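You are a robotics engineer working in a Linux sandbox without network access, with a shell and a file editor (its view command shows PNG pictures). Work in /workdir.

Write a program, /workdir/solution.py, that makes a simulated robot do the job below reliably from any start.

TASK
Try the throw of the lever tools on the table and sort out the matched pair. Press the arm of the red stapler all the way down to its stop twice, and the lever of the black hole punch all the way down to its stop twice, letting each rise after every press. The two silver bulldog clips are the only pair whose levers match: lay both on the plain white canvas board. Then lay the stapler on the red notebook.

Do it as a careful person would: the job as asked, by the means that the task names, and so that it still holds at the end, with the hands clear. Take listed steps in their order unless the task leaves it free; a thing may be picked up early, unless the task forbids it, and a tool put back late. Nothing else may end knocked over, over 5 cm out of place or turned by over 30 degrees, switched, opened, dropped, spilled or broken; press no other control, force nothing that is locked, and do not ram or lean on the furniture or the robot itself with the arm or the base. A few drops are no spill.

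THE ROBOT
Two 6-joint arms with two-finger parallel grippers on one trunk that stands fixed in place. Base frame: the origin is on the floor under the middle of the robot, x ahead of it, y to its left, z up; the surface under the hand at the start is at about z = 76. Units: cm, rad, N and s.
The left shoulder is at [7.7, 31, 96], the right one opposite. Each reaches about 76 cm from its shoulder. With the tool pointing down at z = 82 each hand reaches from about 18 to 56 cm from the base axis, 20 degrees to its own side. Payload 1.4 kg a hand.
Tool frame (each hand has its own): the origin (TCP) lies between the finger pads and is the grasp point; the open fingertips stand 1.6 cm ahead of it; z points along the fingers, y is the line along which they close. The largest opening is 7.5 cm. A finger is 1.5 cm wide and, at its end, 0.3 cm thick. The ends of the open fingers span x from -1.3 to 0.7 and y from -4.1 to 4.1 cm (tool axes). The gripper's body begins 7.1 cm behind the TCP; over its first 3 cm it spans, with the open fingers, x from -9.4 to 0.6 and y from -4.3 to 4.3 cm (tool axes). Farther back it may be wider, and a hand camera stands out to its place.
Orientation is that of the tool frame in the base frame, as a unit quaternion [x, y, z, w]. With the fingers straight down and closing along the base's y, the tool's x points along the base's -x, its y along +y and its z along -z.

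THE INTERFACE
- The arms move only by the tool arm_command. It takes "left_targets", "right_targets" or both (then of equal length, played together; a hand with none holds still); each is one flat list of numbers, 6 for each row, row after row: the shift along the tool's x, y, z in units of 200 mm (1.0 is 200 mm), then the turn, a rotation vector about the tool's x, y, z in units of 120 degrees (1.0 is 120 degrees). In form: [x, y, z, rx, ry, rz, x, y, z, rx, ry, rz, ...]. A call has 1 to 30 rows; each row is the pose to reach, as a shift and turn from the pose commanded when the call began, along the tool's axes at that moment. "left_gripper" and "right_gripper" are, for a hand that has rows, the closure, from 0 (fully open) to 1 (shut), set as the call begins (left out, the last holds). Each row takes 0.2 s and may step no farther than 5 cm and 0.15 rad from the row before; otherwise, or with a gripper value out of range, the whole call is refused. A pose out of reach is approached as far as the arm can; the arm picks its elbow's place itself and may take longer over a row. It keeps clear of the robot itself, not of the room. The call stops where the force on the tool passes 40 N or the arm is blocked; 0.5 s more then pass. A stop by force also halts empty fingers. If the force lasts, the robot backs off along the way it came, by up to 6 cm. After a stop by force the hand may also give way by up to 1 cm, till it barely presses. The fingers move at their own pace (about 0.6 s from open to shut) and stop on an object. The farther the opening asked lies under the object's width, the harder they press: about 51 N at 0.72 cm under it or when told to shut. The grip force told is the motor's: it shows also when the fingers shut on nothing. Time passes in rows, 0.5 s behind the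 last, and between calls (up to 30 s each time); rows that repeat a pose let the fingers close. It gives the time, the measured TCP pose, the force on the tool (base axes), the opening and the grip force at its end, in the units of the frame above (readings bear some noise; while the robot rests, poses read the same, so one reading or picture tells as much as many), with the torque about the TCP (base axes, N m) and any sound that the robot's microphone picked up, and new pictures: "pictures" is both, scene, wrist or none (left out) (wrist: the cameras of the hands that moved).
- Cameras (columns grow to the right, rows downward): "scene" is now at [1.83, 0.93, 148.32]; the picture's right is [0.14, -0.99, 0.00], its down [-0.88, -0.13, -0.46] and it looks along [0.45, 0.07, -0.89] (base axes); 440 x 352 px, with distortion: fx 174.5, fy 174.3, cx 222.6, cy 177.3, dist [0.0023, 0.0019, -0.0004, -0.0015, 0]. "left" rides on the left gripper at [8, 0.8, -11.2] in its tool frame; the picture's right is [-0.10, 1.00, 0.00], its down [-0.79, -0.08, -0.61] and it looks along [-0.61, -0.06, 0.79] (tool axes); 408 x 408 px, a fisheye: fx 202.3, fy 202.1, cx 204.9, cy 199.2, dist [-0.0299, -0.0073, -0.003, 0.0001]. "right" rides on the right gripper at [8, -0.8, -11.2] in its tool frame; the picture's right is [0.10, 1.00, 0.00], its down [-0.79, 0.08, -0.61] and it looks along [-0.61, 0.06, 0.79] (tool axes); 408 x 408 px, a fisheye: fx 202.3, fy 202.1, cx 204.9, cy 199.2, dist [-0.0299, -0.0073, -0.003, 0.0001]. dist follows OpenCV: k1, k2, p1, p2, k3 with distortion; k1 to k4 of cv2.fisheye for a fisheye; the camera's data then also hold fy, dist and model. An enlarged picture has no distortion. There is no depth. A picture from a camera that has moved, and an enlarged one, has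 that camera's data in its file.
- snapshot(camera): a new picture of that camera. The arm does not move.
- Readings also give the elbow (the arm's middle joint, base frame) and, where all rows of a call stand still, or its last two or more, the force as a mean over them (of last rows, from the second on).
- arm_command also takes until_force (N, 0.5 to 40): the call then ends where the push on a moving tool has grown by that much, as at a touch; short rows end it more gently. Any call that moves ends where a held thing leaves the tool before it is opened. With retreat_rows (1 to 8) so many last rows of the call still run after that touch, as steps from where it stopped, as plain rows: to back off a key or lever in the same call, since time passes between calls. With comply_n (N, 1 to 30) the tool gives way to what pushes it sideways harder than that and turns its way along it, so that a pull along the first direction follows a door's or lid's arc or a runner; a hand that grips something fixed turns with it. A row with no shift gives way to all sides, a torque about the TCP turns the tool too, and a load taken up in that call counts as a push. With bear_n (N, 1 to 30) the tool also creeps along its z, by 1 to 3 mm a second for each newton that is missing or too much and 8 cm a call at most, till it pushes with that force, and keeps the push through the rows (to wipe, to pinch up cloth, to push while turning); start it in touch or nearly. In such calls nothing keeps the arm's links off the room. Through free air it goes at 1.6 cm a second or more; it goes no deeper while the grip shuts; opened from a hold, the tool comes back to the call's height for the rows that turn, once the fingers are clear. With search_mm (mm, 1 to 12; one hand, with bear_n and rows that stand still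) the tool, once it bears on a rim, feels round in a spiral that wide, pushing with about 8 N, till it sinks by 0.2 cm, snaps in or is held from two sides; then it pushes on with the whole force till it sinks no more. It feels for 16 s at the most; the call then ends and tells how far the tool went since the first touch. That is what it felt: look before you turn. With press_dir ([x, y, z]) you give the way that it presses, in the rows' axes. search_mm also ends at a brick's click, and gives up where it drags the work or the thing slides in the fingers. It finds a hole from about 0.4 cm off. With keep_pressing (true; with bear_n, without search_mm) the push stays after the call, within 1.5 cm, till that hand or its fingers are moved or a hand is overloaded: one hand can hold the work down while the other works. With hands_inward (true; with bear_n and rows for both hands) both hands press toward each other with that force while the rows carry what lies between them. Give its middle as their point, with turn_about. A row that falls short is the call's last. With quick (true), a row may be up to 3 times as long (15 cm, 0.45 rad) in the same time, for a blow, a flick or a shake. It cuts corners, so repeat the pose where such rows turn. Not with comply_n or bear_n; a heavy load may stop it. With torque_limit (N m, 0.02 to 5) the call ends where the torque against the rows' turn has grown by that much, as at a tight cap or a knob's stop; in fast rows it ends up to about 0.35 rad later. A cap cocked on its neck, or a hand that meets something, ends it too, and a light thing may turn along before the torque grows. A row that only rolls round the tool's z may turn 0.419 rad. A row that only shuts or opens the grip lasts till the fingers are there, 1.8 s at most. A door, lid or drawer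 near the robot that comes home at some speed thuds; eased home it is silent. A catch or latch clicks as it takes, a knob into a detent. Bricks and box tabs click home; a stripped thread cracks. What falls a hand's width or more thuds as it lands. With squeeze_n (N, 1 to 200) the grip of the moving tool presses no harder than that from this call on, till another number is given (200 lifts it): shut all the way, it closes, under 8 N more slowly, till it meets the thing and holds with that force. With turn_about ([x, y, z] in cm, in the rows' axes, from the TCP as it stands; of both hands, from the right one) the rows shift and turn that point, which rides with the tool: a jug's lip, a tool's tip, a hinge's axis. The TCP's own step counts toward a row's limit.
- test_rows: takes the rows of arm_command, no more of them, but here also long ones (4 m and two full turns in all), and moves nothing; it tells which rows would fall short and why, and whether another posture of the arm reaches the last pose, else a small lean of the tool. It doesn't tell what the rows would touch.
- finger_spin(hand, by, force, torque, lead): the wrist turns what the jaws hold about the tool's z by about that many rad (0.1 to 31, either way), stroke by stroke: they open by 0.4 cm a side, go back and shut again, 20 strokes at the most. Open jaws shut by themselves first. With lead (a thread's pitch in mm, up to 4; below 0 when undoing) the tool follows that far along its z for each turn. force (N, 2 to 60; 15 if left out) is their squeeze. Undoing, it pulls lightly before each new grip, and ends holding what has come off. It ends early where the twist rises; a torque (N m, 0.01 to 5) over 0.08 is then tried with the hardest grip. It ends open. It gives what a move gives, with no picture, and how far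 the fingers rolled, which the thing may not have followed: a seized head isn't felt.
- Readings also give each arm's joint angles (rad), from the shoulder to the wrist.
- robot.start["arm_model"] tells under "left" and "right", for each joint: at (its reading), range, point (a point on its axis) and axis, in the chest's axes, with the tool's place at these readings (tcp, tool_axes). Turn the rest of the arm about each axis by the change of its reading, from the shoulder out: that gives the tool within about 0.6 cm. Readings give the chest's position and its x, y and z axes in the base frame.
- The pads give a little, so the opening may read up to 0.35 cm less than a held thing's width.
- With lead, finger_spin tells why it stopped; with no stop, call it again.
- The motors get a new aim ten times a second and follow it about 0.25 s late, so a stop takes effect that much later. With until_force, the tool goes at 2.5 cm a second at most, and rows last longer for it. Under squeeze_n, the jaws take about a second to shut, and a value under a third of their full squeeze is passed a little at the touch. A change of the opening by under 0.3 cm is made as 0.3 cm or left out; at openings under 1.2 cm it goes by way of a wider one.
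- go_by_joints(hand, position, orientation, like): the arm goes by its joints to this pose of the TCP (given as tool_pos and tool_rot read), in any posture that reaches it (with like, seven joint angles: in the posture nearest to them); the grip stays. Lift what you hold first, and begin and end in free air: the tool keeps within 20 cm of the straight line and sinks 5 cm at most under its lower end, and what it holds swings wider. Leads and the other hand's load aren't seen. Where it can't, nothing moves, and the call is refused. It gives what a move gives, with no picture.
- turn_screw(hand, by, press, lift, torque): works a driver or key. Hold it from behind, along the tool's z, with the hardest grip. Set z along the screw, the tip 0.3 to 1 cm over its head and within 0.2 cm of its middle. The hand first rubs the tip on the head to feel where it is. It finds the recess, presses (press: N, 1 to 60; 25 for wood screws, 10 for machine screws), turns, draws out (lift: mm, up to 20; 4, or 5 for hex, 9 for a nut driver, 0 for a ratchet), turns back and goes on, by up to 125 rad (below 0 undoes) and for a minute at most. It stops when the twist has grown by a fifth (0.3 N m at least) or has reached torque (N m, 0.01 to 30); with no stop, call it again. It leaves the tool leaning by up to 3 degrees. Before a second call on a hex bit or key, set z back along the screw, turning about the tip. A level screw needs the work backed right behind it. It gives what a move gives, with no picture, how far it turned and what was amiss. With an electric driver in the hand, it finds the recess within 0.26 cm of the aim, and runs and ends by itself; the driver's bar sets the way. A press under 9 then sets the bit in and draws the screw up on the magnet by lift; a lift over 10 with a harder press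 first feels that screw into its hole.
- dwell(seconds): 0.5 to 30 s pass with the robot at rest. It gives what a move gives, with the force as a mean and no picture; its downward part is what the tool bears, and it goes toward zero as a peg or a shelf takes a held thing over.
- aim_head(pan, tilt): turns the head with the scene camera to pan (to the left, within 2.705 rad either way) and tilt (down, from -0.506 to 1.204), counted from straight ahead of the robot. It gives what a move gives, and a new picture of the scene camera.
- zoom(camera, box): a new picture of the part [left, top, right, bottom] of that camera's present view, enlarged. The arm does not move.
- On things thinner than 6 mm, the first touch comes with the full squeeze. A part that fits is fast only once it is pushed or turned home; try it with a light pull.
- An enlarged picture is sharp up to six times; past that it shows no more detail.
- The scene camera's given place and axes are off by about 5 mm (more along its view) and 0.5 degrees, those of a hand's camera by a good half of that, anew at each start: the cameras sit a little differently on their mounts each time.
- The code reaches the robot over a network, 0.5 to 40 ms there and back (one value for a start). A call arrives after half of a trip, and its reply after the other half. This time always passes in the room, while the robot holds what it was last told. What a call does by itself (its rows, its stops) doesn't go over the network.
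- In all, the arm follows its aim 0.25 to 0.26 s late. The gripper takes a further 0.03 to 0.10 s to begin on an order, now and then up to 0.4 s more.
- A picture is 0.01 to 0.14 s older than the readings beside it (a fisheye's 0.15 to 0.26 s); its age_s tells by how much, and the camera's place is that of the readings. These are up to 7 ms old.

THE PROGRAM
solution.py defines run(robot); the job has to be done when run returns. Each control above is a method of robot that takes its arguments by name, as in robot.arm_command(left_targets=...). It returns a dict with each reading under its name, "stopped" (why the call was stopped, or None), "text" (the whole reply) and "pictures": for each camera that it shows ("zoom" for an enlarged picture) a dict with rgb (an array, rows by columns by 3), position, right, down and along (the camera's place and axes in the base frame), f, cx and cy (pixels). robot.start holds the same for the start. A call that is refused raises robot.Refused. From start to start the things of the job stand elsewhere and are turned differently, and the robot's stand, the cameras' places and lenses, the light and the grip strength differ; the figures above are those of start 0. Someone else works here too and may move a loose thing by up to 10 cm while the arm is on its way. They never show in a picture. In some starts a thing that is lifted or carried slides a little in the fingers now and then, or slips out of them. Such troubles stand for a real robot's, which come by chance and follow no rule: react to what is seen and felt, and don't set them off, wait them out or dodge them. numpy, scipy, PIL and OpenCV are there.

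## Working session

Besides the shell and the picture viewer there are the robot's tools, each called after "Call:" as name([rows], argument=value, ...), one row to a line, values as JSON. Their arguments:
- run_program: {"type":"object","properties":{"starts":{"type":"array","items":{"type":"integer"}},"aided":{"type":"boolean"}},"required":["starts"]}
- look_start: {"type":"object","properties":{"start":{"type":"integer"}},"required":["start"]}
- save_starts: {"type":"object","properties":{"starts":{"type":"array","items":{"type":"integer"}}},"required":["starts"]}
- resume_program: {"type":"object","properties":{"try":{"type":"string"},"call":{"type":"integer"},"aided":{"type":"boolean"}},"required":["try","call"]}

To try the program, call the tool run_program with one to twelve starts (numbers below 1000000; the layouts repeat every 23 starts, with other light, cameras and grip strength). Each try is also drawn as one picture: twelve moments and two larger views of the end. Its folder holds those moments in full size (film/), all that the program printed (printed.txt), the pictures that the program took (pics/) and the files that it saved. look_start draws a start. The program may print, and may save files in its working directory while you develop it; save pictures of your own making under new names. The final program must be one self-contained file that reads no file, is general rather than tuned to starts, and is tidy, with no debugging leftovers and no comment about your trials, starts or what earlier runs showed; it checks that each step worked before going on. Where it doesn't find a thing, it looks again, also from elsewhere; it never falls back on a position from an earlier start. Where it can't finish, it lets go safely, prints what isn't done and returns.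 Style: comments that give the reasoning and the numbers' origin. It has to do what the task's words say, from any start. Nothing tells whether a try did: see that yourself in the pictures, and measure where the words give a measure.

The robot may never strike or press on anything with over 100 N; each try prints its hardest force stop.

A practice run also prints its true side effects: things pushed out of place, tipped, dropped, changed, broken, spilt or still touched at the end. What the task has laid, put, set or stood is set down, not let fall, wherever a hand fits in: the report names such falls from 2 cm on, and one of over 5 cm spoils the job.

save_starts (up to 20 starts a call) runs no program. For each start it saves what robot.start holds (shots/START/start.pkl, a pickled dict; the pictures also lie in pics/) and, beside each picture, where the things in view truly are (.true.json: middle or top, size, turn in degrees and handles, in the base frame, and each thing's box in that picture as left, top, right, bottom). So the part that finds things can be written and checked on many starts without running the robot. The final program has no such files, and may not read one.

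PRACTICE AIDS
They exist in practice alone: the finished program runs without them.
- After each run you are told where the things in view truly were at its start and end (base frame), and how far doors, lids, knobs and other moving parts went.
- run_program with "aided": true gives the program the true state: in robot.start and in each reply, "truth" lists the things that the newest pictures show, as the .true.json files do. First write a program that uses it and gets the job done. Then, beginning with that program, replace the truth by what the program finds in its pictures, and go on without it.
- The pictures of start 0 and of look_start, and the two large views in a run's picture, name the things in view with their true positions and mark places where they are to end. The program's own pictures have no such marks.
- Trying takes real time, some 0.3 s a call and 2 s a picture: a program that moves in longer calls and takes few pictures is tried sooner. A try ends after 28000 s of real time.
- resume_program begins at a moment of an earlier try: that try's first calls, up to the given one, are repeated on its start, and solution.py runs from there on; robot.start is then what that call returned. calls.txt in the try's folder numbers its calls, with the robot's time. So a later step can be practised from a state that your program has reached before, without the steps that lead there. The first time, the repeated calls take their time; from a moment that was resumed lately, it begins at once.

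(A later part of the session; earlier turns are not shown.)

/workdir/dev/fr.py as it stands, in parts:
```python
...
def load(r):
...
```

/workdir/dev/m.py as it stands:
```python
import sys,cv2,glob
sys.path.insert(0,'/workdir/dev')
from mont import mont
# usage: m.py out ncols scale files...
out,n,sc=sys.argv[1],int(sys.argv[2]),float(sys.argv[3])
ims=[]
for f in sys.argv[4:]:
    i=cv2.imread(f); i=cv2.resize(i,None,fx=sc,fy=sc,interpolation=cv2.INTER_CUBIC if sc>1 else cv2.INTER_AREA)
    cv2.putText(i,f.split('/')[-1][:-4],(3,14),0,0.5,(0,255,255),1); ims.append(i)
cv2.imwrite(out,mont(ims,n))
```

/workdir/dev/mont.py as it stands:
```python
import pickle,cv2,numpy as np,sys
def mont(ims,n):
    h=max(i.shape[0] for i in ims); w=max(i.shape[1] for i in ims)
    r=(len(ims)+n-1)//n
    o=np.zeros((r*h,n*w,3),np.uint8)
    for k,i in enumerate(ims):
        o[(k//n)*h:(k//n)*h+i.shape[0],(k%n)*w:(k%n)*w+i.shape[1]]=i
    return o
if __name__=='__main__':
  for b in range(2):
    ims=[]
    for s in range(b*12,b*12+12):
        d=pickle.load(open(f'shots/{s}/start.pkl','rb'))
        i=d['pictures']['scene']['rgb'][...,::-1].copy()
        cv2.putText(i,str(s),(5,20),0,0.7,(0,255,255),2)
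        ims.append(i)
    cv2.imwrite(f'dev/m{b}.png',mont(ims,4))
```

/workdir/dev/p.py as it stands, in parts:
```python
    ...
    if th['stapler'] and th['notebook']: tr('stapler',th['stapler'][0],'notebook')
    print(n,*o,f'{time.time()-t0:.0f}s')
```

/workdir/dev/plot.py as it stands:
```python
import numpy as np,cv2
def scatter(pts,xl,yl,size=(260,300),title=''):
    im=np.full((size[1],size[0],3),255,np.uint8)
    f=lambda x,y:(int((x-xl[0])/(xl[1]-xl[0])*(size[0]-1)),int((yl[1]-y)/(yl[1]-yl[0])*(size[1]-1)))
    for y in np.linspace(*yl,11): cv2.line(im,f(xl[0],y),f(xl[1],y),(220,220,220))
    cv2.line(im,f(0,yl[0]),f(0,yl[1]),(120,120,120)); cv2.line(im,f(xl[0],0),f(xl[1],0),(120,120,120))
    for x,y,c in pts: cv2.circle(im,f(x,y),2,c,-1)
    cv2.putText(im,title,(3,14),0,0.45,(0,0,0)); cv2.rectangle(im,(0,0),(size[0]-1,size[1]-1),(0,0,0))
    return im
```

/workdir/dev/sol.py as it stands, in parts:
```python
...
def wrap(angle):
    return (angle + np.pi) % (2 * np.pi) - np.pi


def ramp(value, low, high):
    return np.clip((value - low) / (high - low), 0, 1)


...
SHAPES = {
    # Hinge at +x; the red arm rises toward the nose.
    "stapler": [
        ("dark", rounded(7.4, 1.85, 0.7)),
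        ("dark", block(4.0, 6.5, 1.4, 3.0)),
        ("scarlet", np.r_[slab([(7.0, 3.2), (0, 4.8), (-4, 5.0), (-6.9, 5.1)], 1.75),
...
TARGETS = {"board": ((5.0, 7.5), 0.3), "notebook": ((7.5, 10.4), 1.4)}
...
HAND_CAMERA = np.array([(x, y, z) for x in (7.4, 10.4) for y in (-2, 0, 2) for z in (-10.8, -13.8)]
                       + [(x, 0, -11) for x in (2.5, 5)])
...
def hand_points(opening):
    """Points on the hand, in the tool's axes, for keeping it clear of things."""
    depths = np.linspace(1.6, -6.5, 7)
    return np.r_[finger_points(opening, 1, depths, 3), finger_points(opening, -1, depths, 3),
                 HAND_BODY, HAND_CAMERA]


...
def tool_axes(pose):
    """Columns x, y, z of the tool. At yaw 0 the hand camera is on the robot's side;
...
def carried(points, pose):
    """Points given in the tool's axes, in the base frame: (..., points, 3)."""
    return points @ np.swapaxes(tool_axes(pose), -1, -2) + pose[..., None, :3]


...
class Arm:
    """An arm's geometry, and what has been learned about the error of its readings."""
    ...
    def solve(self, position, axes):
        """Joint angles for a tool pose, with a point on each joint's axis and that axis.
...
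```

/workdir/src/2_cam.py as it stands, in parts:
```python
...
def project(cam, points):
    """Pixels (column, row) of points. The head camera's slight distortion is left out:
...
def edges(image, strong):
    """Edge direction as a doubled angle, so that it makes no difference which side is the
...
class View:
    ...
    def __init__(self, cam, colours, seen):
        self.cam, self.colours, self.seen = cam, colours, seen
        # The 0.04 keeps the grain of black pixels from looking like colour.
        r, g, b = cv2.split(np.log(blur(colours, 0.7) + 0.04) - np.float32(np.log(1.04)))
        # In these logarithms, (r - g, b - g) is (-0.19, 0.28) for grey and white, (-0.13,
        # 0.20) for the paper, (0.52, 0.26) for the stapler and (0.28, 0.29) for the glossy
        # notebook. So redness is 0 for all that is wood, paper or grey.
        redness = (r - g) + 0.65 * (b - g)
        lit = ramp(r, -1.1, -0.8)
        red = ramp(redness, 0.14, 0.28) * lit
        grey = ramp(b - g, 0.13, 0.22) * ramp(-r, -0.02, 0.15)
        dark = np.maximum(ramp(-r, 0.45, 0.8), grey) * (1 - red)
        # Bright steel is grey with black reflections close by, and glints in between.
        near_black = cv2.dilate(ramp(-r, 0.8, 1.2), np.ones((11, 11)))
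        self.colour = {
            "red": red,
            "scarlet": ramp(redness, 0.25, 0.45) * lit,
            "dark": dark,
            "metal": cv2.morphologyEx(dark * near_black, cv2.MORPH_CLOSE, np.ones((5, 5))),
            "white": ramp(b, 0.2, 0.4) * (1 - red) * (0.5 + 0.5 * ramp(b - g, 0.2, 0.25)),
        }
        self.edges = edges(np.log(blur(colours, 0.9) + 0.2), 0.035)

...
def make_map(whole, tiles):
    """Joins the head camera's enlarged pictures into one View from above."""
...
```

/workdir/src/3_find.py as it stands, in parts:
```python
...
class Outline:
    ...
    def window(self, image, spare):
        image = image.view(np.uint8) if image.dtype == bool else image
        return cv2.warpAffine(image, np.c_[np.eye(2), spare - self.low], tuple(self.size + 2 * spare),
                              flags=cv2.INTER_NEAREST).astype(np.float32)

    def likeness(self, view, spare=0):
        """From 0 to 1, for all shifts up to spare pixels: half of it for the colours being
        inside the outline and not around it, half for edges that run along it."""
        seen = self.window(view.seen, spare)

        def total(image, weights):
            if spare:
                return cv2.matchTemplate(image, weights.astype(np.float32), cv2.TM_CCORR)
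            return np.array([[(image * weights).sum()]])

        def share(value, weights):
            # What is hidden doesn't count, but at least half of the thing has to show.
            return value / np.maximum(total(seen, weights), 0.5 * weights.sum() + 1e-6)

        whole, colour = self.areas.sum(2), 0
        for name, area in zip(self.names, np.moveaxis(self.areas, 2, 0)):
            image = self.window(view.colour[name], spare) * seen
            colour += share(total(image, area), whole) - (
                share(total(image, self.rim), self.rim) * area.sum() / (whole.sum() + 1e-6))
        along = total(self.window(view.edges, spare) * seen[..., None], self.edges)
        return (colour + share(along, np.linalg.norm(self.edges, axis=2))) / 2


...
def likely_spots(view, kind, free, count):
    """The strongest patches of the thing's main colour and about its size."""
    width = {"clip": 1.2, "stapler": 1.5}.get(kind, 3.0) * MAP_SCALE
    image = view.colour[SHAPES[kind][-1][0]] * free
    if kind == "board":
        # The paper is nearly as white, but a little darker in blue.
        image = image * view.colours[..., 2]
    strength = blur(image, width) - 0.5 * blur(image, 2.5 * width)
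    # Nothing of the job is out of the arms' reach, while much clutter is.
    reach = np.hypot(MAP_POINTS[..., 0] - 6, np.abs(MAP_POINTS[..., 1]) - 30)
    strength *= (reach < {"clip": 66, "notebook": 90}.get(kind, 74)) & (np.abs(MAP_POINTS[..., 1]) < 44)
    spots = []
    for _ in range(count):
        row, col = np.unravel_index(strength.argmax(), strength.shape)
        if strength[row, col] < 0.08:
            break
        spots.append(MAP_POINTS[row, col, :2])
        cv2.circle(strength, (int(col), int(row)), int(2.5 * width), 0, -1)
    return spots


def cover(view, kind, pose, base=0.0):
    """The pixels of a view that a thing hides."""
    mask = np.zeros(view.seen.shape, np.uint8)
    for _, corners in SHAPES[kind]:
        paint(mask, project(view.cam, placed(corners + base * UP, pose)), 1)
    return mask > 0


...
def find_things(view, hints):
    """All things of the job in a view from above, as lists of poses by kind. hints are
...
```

Call:
run_program(starts=[1], aided=true)

```text
start 1: the program ran to its end; ended at 33 s after 902 calls; force stops 0; side effects: none; picture: runs/011_start1/film.png
truly, at the start (base frame, cm): stapler arm middle [40.9, 10.9, 80.2], turned to -0.0 degrees (shut 0.0, open 9.0); hole punch lever middle [36.9, -23.0, 81.8], turned to -0.0 degrees (shut 0.0, open 16.0); bulldog clip middle [34.4, 14.1, 76.8], turned -55.0 degrees; white canvas board middle [31.6, -7.6, 76.1], turned -66.0 degrees; bulldog clip middle [28.1, -21.2, 76.8], turned -169.0 degrees; stapler middle [40.9, 11.0, 77.7], turned -90.0 degrees; spare journal middle [58.6, -12.9, 76.7], turned -92.0 degrees; clip lever middle [26.9, -21.5, 77.3], turned to -31.0 degrees (shut -31.0, open 30.0); hole punch middle [38.0,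 -23.0, 78.0], turned -90.0 degrees; clip lever middle [35.1, 13.2, 77.3], turned to -31.0 degrees (shut -31.0, open 30.0); wide flat brush middle [54.7, -29.1, 76.7], turned 0.0 degrees; large white paint tube middle [52.8, 61.6, 77.3], turned -91.0 degrees; ribbon offcut middle [52.3, 22.1, 76.2], its own corners [[50.5, 23.8, 76.2], [52.8, 19.9, 76.2], [54.1, 20.5, 76.2], [51.8, 24.3, 76.2]], 100% lying open; large yellow paint tube middle [52.8, 68.4, 77.3], turned -90.0 degrees; white mixing dish middle [63.5, 42.0, 77.7], turned -90.0 degrees; nozzle cap middle [62.2, 61.4, 78.2], turned -91.0 degrees
truly, at the end (base frame, cm): stapler arm middle [40.9, 10.9, 80.2], turned to -0.0 degrees (shut 0.0, open 9.0); hole punch lever middle [36.9, -23.0, 81.8], turned to -0.0 degrees (shut 0.0, open 16.0); bulldog clip middle [34.4, 14.1, 76.8], turned -55.0 degrees; white canvas board middle [31.6, -7.6, 76.1], turned -66.0 degrees; bulldog clip middle [28.1, -21.2, 76.8], turned -169.0 degrees; stapler middle [40.9, 11.0, 77.7], turned -90.0 degrees; spare journal middle [58.6, -12.9, 76.7], turned -92.0 degrees; clip lever middle [26.9, -21.5, 77.3], turned to -31.0 degrees (shut -31.0, open 30.0); hole punch middle [38.0, -23.0, 78.0], turned -90.0 degrees; clip lever middle [35.1, 13.2, 77.3], turned to -31.0 degrees (shut -31.0, open 30.0); large white paint tube middle [52.8, 61.6, 77.3], turned -91.0 degrees; ribbon offcut middle [52.3, 22.1, 76.2], its own corners [[50.5, 23.8, 76.2], [52.8, 19.9, 76.2], [54.1, 20.5, 76.2], [51.8, 24.3, 76.2]], 100% lying open; wide flat brush middle [54.7, -29.1, 76.7], turned 0.0 degrees; large yellow paint tube middle [52.8, 68.4, 77.3], turned -90.0 degrees; white mixing dish middle [63.5, 42.0, 77.7], turned -90.0 degrees
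truly, parts that move: stapler arm turns from 0 (shut) to 9 (open) degrees: -0 at the start, -0 to -0 on the way, -0 at the end; hole punch lever turns from 0 (shut) to 16 (open) degrees: -0 at the start, -0 to -0 on the way, -0 at the end; clip lever turns from -31 (shut) to 30 (open) degrees: -31 at the start, -31 to -31 on the way, -31 at the end; clip lever turns from -31 (shut) to 30 (open) degrees: -31 at the start, -31 to -31 on the way, -31 at the end
```

```bash
cd /workdir/dev; cat > pr.py <<'E'
import pickle,re,collections
def DEBUG(*a): pass
exec(open('sol.py').read())
np.set_printoptions(suppress=True,linewidth=200,precision=1)
st,out=pickle.load(open('../runs/011_start1/probe.pkl','rb'))
print(out[0][2].keys())
C=collections.Counter(re.sub(r'[-\d.]+','#',r['text']) for h,p,r in out)
for t,c in C.most_common(9): print(c,t[:420].replace('\n',' / '))
E
python pr.py
```

```text
dict_keys(['stopped', 'text', 'every row is in reach', 'truth', 'pictures'])
585 every row is in reach
50 left hand would fall short: row # (row #: the arm would meet the robot's body; short by # cm and # rad; no clear posture reaches the last pose from here; it does with the tool turned by [#, #, #] rad about the base axes)
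40 right hand would fall short: row # (row #: the arm would meet the robot's body; short by # cm and # rad; no clear posture reaches the last pose from here; it does with the tool turned by [#, #, #] rad about the base axes)
39 right hand would fall short: row # (row #: the arm would meet the robot's body; short by # cm and # rad; no clear posture reaches the last pose from here)
38 left hand would fall short: row # (row #: the arm would meet the robot's body; short by # cm and # rad; no clear posture reaches the last pose from here)
25 right hand would fall short: row #, # (row #: joint # at its end (# is at the shoulder); short by # cm and # rad; another posture of the arm reaches the last pose)
17 left hand would fall short: row # (row #: joint # at its end (# is at the shoulder); short by # cm and # rad; another posture of the arm reaches the last pose)
17 left hand would fall short: row #, # (row #: joint # at its end (# is at the shoulder); short by # cm and # rad; another posture of the arm reaches the last pose)
13 right hand would fall short: row # (row #: joint # at its end (# is at the shoulder); short by # cm and # rad; another posture of the arm reaches the last pose)
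```

```bash
cd /workdir/dev; cat >> pr.py <<'E'
from plot import scatter; from mont import mont
A={h:Arm(h,st) for h in('left','right')}
D=[]
for h,p,r in out:
    t=r['text']
    if 'every row' in t: f=0
    elif 'body' in t and 'joint' not in t: f=1
    else: continue
    cam=carried(np.array([9.,0,-12.3]),p)[0]; ang,pts,_=A[h].solve(p[:3],tool_axes(p))
    D.append((h,p,f,cam,pts[4],pts[3],t,ang))
ims=[]
for hh in('left','right'):
    c=lambda f:(0,0,255) if f else (0,160,0)
    ims.append(scatter([(-d[3][1],d[3][0],c(d[2])) for d in D if d[0]==hh],(-50,50),(-5,45),(700,350),hh+' cam y,x'))
    ims.append(scatter([(-d[4][1],d[4][0],c(d[2])) for d in D if d[0]==hh],(-50,50),(-5,45),(700,350),hh+' wrist y,x'))
ims.append(scatter([(d[3][0],d[3][2]-76,c(d[2])) for d in D],(-5,45),(0,30),(700,350),'cam x,z'))
ims.append(scatter([(np.hypot(d[3][0]-5.7,abs(d[3][1])-31),d[3][2]-76,c(d[2])) for d in D],(-5,45),(0,30),(700,350),'cam r,z'))
cv2.imwrite('a.png',mont(ims,2))
print(C.most_common(30)[9:][:6])
print([d[6] for d in D if d[2]][:2]); print([r['text'] for h,p,r in out if 'joint' in r['text']][:3])
E
python pr.py | tail -3 | cut -c1-1500
```

```text
[("right hand would fall short: row #, #, # (row #: the arm would meet the robot's body; short by # cm and # rad; no clear posture reaches the last pose from here)", 8), ("left hand would fall short: row #, # (row #: the arm would meet the robot's body; short by # cm and # rad; no clear posture reaches the last pose from here; it does with the tool turned by [#, #, #] rad about the base axes)", 6), ('left hand would fall short: row #, # (row #: joint # at its end (# is at the shoulder); short by # cm and # rad; no clear posture reaches the last pose from here; it does with the tool turned by [#, #, #] rad about the base axes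)', 6), ('left hand would fall short: row #, # (row #: joint # at its end (# is at the shoulder); short by # cm and # rad; no clear posture reaches the last pose from here)', 5), ('right hand would fall short: row #, # (row #: joint # at its end (# is at the shoulder); short by # cm and # rad; no clear posture reaches the last pose from here)', 5), ('right hand would fall short: row #, # (row #: joint # at its end (# is at the shoulder); short by # cm and # rad; no clear posture reaches the last pose from here; it does with the tool turned by [#, #, #] rad about the base axes)', 5)]
["left hand would fall short: row 3 (row 3: the arm would meet the robot's body; short by 3.4 cm and 0.0 rad; no clear posture reaches the last pose from here)", "left hand would fall short: row 3 (row 3: the arm would meet the robot's body; short by 5.1 cm and 0.0 rad; no clear posture reaches the last pose from here; it does with the tool turned by [0.0, 0.524, 0.0] rad about the base axes)"]
['left hand would fall short: row 2 (row 2: joint 4 at its end (1 is at the shoulder); short by 1.8 cm and 0.0 rad; another posture of the arm reaches the last pose)', 'left hand would fall short: row 2 (row 2: joint 4 at its end (1 is at the shoulder); short by 4.3 cm and 0.035 rad; another posture of the arm reaches the last pose)', 'left hand would fall short: row 2, 3 (row 2: joint 4 at its end (1 is at the shoulder); short by 4.9 cm and 0.052 rad; another posture of the arm reaches the last pose)']
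```

View /workdir/dev/a.png

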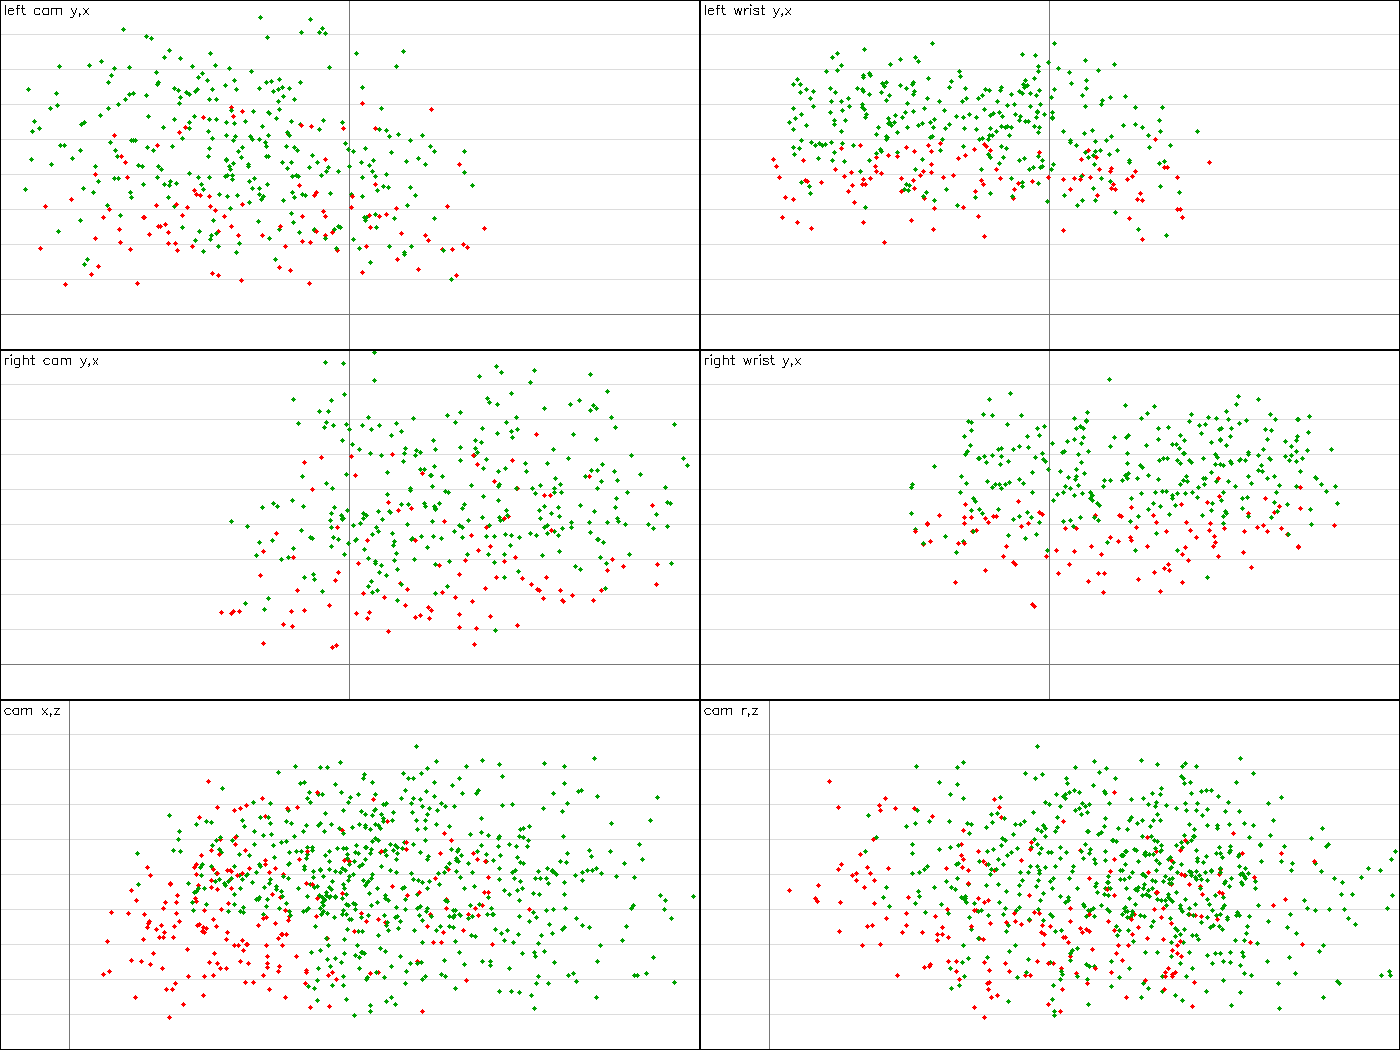

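```bash
cd /workdir/dev; cat >> pr.py <<'E'
P=np.array([d[1] for d in D]); F=np.array([d[2] for d in D])
pts=carried(hand_points(7.5),P); cams=carried(HAND_CAMERA,P)
def sd(p,X,Z0,Z):
    q=np.stack([p[...,0]-X,np.maximum(p[...,2]-Z,Z0-p[...,2])],-1)
    return (np.linalg.norm(np.maximum(q,0),axis=-1)+np.minimum(q.max(-1),0)).min(-1)
col=np.hypot(pts[...,0]-5.7,np.abs(pts[...,1])-31).min(-1)
res=[]
for X in np.arange(10,20,.5):
  for Z in np.arange(80,92,.5):
    for Z0 in(60,76,80,83,85):
      d=sd(pts,X,Z0,Z)
      for r in(0,1,2,3):
        for rc in(5,6,7,8,9,10):
          res.append(((((d<r)|(col<rc))!=F).sum(),X,Z,Z0,r,rc))
res.sort(); print(len(F),F.sum(),res[:12])
_,X,Z,Z0,r,rc=res[0]; d=sd(pts,X,Z0,Z)-r
for i in np.where(((d<0)|(col<rc))!=F)[0]: print(D[i][0],P[i].round(2),F[i],d[i].round(1),col[i].round(1),D[i][7].round(2),D[i][6][28:110])
E
python pr.py | tail -n +14 | cut -c1-700 | head -40
```

```text
787 202 [(np.int64(28), np.float64(15.5), np.float64(84.5), 83, 1, 7), (np.int64(28), np.float64(16.0), np.float64(85.5), 60, 0, 7), (np.int64(28), np.float64(16.0), np.float64(85.5), 76, 0, 7), (np.int64(29), np.float64(15.5), np.float64(84.5), 60, 1, 7), (np.int64(29), np.float64(15.5), np.float64(84.5), 76, 1, 7), (np.int64(29), np.float64(15.5), np.float64(84.5), 80, 1, 7), (np.int64(29), np.float64(15.5), np.float64(84.5), 83, 1, 5), (np.int64(29), np.float64(15.5), np.float64(84.5), 83, 1, 6), (np.int64(29), np.float64(16.0), np.float64(84.5), 85, 1, 7), (np.int64(29), np.float64(16.0), np.float64(85.5), 60, 0, 6), (np.int64(29), np.float64(16.0), np.float64(85.5), 76, 0, 6), (np.int64
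left [23.1 31.4 79.  -1.5  0.6] 0 -0.3 10.8 [ 0.4  0.1  2.4  0.6 -0.5 -1.9] 
left [ 33.6 -16.8  82.3   0.1   0.8] 0 -0.2 15.6 [-1.2  1.   0.9  0.7  0.8  1.1] 
left [28.4 29.7 83.9 -0.2  0.7] 0 0.7 6.0 [ 0.1 -0.4  2.6  0.1 -0.2 -0.2] 
left [22.8 -3.2 80.8 -2.   0.2] 1 0.1 24.2 [-1.1  0.6  1.6  0.7 -0.1 -0.8] row 3 (row 3: the arm would meet the robot's body; short by 0.9 cm and 0.0 rad; no
left [19.2 33.4 88.  -0.3  0.4] 0 1.8 5.0 [ 0.3 -0.7  2.4  0.9 -0.2 -0.7] 
left [31.  16.  77.1 -0.4  0.8] 1 0.6 12.2 [-0.6  0.2  2.6 -0.7  0.1  0.1] row 3 (row 3: the arm would meet the robot's body; short by 7.1 cm and 0.0 rad; an
left [28.4 18.4 83.1  0.8  0.8] 1 0.1 18.7 [-0.8  0.2  2.1  0.7  0.8  1.7] row 3 (row 3: the arm would meet the robot's body; short by 1.0 cm and 0.0 rad; no
left [ 23.2 -17.6  79.5  -1.4   0.6] 0 -0.6 15.2 [-1.2  0.7  1.5  0.1 -0.1 -0.1] 
left [ 25.6 -21.4  77.4  -0.9   0.7] 0 -0.9 15.2 [-1.2  0.9  1.2  0.1  0.2  0.2] 
left [20.2 33.7 84.8 -0.3  0.4] 0 1.5 4.9 [ 0.3 -0.6  2.5  0.7 -0.2 -0.6] 
left [31.5 27.6 81.6 -0.6  0.8] 0 -0.3 11.4 [ 0.1 -0.1  2.6 -0.2 -0.5 -0.6] 
left [31.9 17.1 78.   0.4  0.6] 0 -0.5 20.9 [-0.6  0.2  2.3  0.   0.5  0.9] 
right [ 24.9 -27.9  80.2   0.4   0.3] 0 1.7 5.5 [ 0.1 -0.2  2.5  0.2  0.1  0.3] 
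right [27.6 11.3 82.8  0.8  0.8] 0 -1.3 22.8 [ 1.1  0.5  1.9 -0.2 -0.2 -0.2] 
right [ 21.4 -30.2  85.5  -0.8   0.8] 1 0.5 7.3 [ 0.6 -0.6  2.6  0.7 -0.8 -1.3]  row 3 (row 3: the arm would meet the robot's body; short by 0.6 cm and 0.0 rad; n
right [ 22.8 -21.8  83.4   0.9   0.5] 0 1.4 5.6 [ 0.3 -0.5  2.6  0.4  0.2  0.5] 
right [ 32.5 -35.1  79.1   0.    0.7] 0 -0.8 10.3 [-0.3  0.   2.6 -0.4  0.2  0.2] 
right [26.2 -9.8 84.  -0.8  0.7] 0 -0.1 22.9 [ 1.   0.3  1.9  0.9 -0.7 -1.9] 
right [ 19.1 -24.3  88.9  -0.2   0.7] 0 3.1 6.9 [ 0.9 -0.9  2.5  0.9 -0.6 -1. ] 
right [31.5 -9.7 78.5  0.2  0.5] 0 -0.5 18.8 [ 0.7  0.3  2.2 -0.1 -0.2 -0.4] 
right [ 24.8 -37.9  88.3  -0.1   0.5] 0 6.7 4.8 [-0.5 -0.6  2.4  0.5  0.2  0.3] 
right [ 25.4 -35.8  78.2  -2.3   0.2] 1 1.2 12.0 [-0.3  0.1  2.4  0.5 -0.2 -2. ]  row 3 (row 3: the arm would meet the robot's body; short by 0.4 cm and 0.0 rad; n
right [ 26.7 -24.3  79.6   0.9   0.8] 0 -0.6 10.7 [-0.1 -0.1  2.7 -0.2  0.7  0.8] 
right [ 24.5 -15.4  80.1   2.1   0. ] 1 0.2 17.7 [0.8 0.2 2.2 0.5 0.  1.3]  row 3 (row 3: the arm would meet the robot's body; short by 1.3 cm and 0.0 rad; n
right [21.5 15.4 83.   2.3  0.2] 1 0.1 14.6 [1.2 0.9 0.9 1.  0.2 1. ]  row 3 (row 3: the arm would meet the robot's body; short by 1.1 cm and 0.0 rad; n
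right [24.2  3.  80.   2.1  0.2] 1 0.7 25.4 [1.1 0.6 1.6 0.7 0.1 1. ]  row 3 (row 3: the arm would meet the robot's body; short by 0.6 cm and 0.0 rad; n
right [28.5  9.8 80.5  0.8  0.8] 0 -0.2 24.5 [ 1.1  0.5  1.9 -0.3 -0.3 -0.2] 
right [20.8 -5.6 84.5  1.5  0.6] 0 -0.3 15.0 [ 0.9 -0.1  2.3  0.1  0.3  0.5] 
```

```bash
cd /workdir/dev; cat > data.py <<'E'
# gathers head-camera surveys with truth from all logged runs into dev/surv/*.pkl
import pickle,glob,os,numpy as np
os.makedirs('/workdir/dev/surv',exist_ok=True)
for f in sorted(glob.glob('/workdir/runs/*/log.pkl')):
    r=f.split('/')[-2]
    if r<'006' or glob.glob(f'/workdir/dev/surv/{r}_*'): continue
    st,lg=pickle.load(open(f,'rb')); last=None
    if 'truth' not in st: continue
    for i,e in enumerate(lg):
        if e[0]=='aim_head' and i+4<len(lg) and all(x[0]=='zoom' for x in lg[i+1:i+5]):
            W=e[-1]['pictures']['scene']; T=[x[-1]['pictures']['zoom'] for x in lg[i+1:i+5]]
            tr={}
            for x in lg[i:i+5]:
                for t in x[-1].get('truth',[]): tr[(t['name'],tuple(t['centre']))]=t
            key=sorted((t['name'],tuple(np.round(t['centre'][:2]))) for t in tr.values() if t['name'] in('bulldog clip','stapler','spare journal','white canvas board'))
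            if key!=last: pickle.dump((W,T,list(tr.values())),open(f'/workdir/dev/surv/{r}_{i:03d}.pkl','wb'))
            last=key
E
python data.py; ls surv | tr '\n' ' '; python - <<'E'
import pickle
W,T,tr=pickle.load(open('/workdir/dev/surv/010_start5_002.pkl','rb'))
print([(t['rgb'].shape,round(t['f'])) for t in T])
E
cd ../runs; python ../dev/m.py ../dev/a.png 3 0.9 010_start5/v007.jpg 010_start5/v163.jpg 010_start18/v139.jpg 010_start5/v096.jpg 010_start1/v069.jpg 010_start5/v141.jpg
```

```text
006_start18_002.pkl 006_start2_002.pkl 006_start7_002.pkl 007_start23_002.pkl 008_start5_002.pkl 009_start0_002.pkl 009_start0_084.pkl 009_start0_107.pkl 009_start0_123.pkl 009_start0_139.pkl 009_start0_156.pkl 009_start0_170.pkl 009_start0_184.pkl 009_start0_206.pkl 010_start18_002.pkl 010_start18_082.pkl 010_start18_109.pkl 010_start18_134.pkl 010_start1_002.pkl 010_start5_002.pkl 010_start5_089.pkl 010_start5_158.pkl [((351, 440, 3), 601), ((351, 440, 3), 604), ((351, 440, 3), 752), ((351, 440, 3), 764)]
```

View /workdir/dev/a.png

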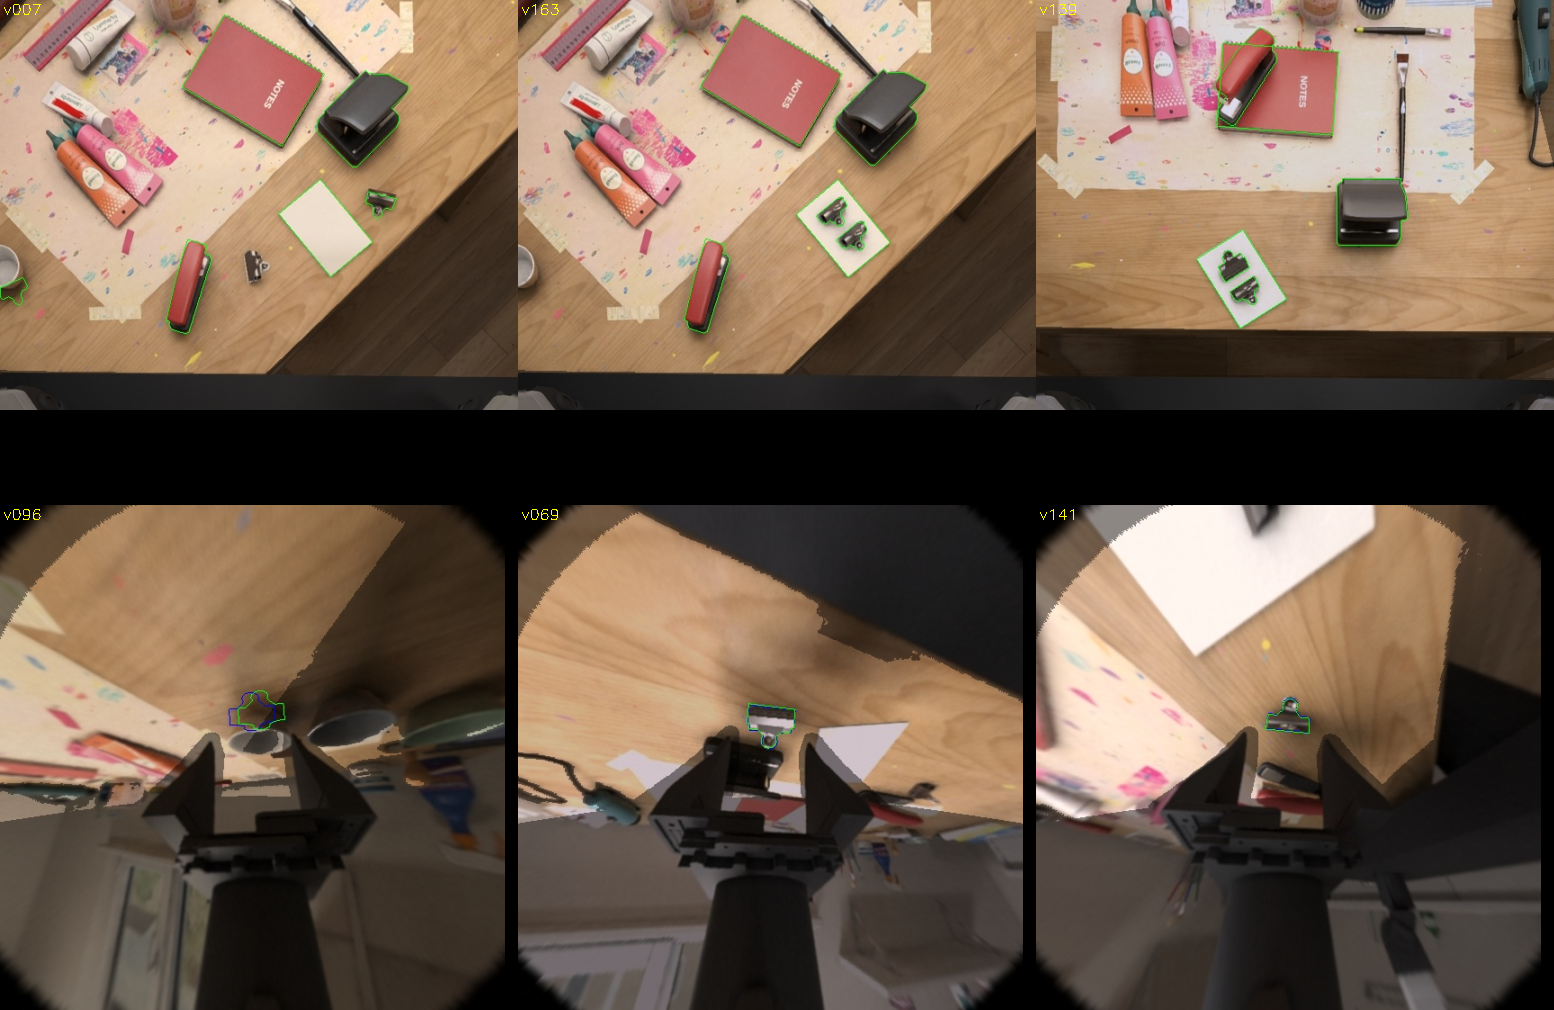

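```bash
cd /workdir; python - <<'E'
p='src/2_cam.py'; s=open(p).read()
s=s.replace('''        # Bright steel is grey with black reflections close by, and glints in between.
        near_black = cv2.dilate(ramp(-r, 0.8, 1.2), np.ones((11, 11)))
''','')
s=s.replace('''            "metal": cv2.morphologyEx(dark * near_black, cv2.MORPH_CLOSE, np.ones((5, 5))),
''','')
s=s.replace('''        self.edges = edges(np.log''','''        # Lightness and hue, scaled so that shadows and the wood's grain stay under about 0.5.
        self.tone = np.dstack([r / 0.6, (r - g) / 0.2, (b - g) / 0.2])
        self.edges = edges(np.log''')
open(p,'w').write(s)
p='src/3_find.py'; s=open(p).read()
s=s.replace('''    def likeness(self, view, spare=0):''','''    def showing(self, view, name, spare):
        """How much each pixel of the window looks like that colour. Bright steel has none of
        its own: it is what differs from the ground around it, being darker or greyer."""
        if name != "metal":
            return self.window(view.colour[name], spare)
        tone, around = self.window(view.tone, spare), self.window(view.seen, spare) > 0
        around &= np.pad(self.areas[..., 0], spare) == 0
        ground = np.median(tone[around], 0) if around.any() else 0
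        return ramp(np.linalg.norm(tone - ground, axis=2), 0.5, 1.1)

    def likeness(self, view, spare=0):''')
s=s.replace("image = self.window(view.colour[name], spare) * seen","image = self.showing(view, name, spare).astype(np.float32) * seen")
s=s.replace('''    image = view.colour[SHAPES[kind][-1][0]] * free''','''    image = view.colour["dark" if kind == "clip" else SHAPES[kind][-1][0]] * free''')
open(p,'w').write(s)
E
cat > dev/t.py <<'E'
import pickle,time,sys,glob
src=''.join(open(f'/workdir/src/{n}.py').read() for n in('1_head','2_cam','3_find'))
L=[]
def DEBUG(*a): L.append(a)
exec(src)
from mont import mont
names={'clip':'bulldog clip','notebook':'spare journal','board':'white canvas board'}
def one(f):
    W,T,tr=pickle.load(open(f,'rb'))
    t0=time.time(); V=make_map(W,T); L.clear(); th=find_things(V,{}); o=f.split('/')[-1][:-4]+f' {time.time()-t0:.0f}s'; crops=[]
    im=(np.clip(V.colours*[180,140,100],0,255)*(.5+.5*V.seen[...,None])).astype(np.uint8)[...,::-1].copy()
    for k in th:
        ts=[t for t in tr if t['name']==names.get(k,k)]; good=[];bad=[0]; used=[]
        for _,kk,l,p in L:
            if kk!=k: continue
            t=min(ts,key=lambda t:np.hypot(*(p[:2]-t['centre'][:2]))) if ts else None
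            if t and np.hypot(*(p[:2]-t['centre'][:2]))<(3 if k=='clip' else 5):
                if t in used: continue
                used.append(t); e=wrap(p[2]-np.radians(t['yaw']+90*(k=='hole punch')))
                if k in TARGETS: e=wrap(2*e)/2
                good.append(f'{l:.2f}'+(f'(!{np.degrees(e):.0f})' if abs(e)>.14 else ''))
            elif t is None or np.hypot(*(p[:2]-t['centre'][:2]))>(4 if k=='clip' else 8): bad.append(l)
            else: continue
            if k=='clip' and len(crops)<4:
                c=im.copy(); cv2.drawContours(c,cv2.findContours(cover(V,k,p).astype(np.uint8),0,2)[0],-1,(0,255,0),1)
                x,y=project(V.cam,[p[0],p[1],77]); c=cv2.resize(cv2.getRectSubPix(c,(54,54),(x,y)),None,fx=2,fy=2,interpolation=cv2.INTER_CUBIC); cv2.putText(c,f'{l:.2f}',(2,12),0,.45,(255,0,0)); crops.append(c)
        o+=f' | {k[:4]} {" ".join(good)}{" MISS" if len(good)<len(ts) else ""} /{max(bad):.2f}'
    return o,crops+[np.zeros((108,108,3),np.uint8)]*(4-len(crops))
if __name__=='__main__':
    from multiprocessing import Pool
    cv2.setNumThreads(1)
    fs=sorted(sum([glob.glob(f'/workdir/dev/surv/{a}.pkl') for a in sys.argv[1:]],[])); C=[]
    for o,c in Pool(2).imap(one,fs): print(o,flush=True); C+=c
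    cv2.imwrite('/workdir/dev/a.png',mont(C,12))
E
cd dev; OMP_NUM_THREADS=1 python t.py '*_002' '010*_089' '010*_158' '010*_134' '009*_107'
```

```text
006_start18_002 9s | note 0.78 /0.36 | boar 0.93 /0.45 | hole  /0.81 | stap 0.83 /0.38 | clip 0.77 0.77 /0.54
006_start2_002 9s | note 0.79 /0.00 | boar 0.76 /0.35 | hole  /0.74 | stap 0.74 /0.38 | clip 0.81 0.68 /0.33
006_start7_002 9s | note 0.84 /0.38 | boar 0.89 /0.37 | hole  /0.82 | stap 0.87 /0.40 | clip 0.84 0.77 /0.53
007_start23_002 9s | note 0.70 /0.47 | boar 0.94 /0.53 | hole 0.88 /0.21 | stap 0.89 /0.39 | clip 0.78 0.68 /0.36
008_start5_002 9s | note 0.84 /0.35 | boar 0.91 /0.27 | hole  /0.84 | stap 0.86 /0.42 | clip 0.70 0.62 /0.44
009_start0_002 9s | note 0.73 /0.41 | boar 0.93 /0.25 | hole 0.79 /0.44 | stap 0.86 /0.36 | clip 0.76 0.69 /0.43
009_start0_107 10s | note 0.73 /0.41 | boar 0.82 /0.25 | hole 0.80 /0.43 | stap 0.86 /0.36 | clip 0.75 0.74 /0.43
010_start18_002 9s | note 0.77 /0.35 | boar 0.93 /0.45 | hole 0.81 /0.27 | stap 0.83 /0.39 | clip 0.77 0.76 /0.52
010_start18_134 10s | note 0.63 /0.36 | boar  MISS /0.50 | hole 0.81 /0.42 | stap 0.63 /0.39 | clip 0.86 0.73 /0.52
010_start1_002 9s | note 0.80 /0.40 | boar 0.93 /0.36 | hole 0.87 /0.43 | stap 0.84 /0.45 | clip 0.78 0.72 /0.36
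010_start5_002 9s | note 0.82 /0.36 | boar 0.94 /0.36 | hole  /0.84 | stap 0.86 /0.42 | clip 0.70 0.63 /0.45
010_start5_089 9s | note 0.82 /0.36 | boar 0.90 /0.28 | hole  /0.84 | stap 0.86 /0.42 | clip 0.74 0.71 /0.45
010_start5_158 9s | note 0.82 /0.36 | boar 0.84 /0.28 | hole  /0.84 | stap 0.86 /0.42 | clip 0.75 0.74 /0.44
```

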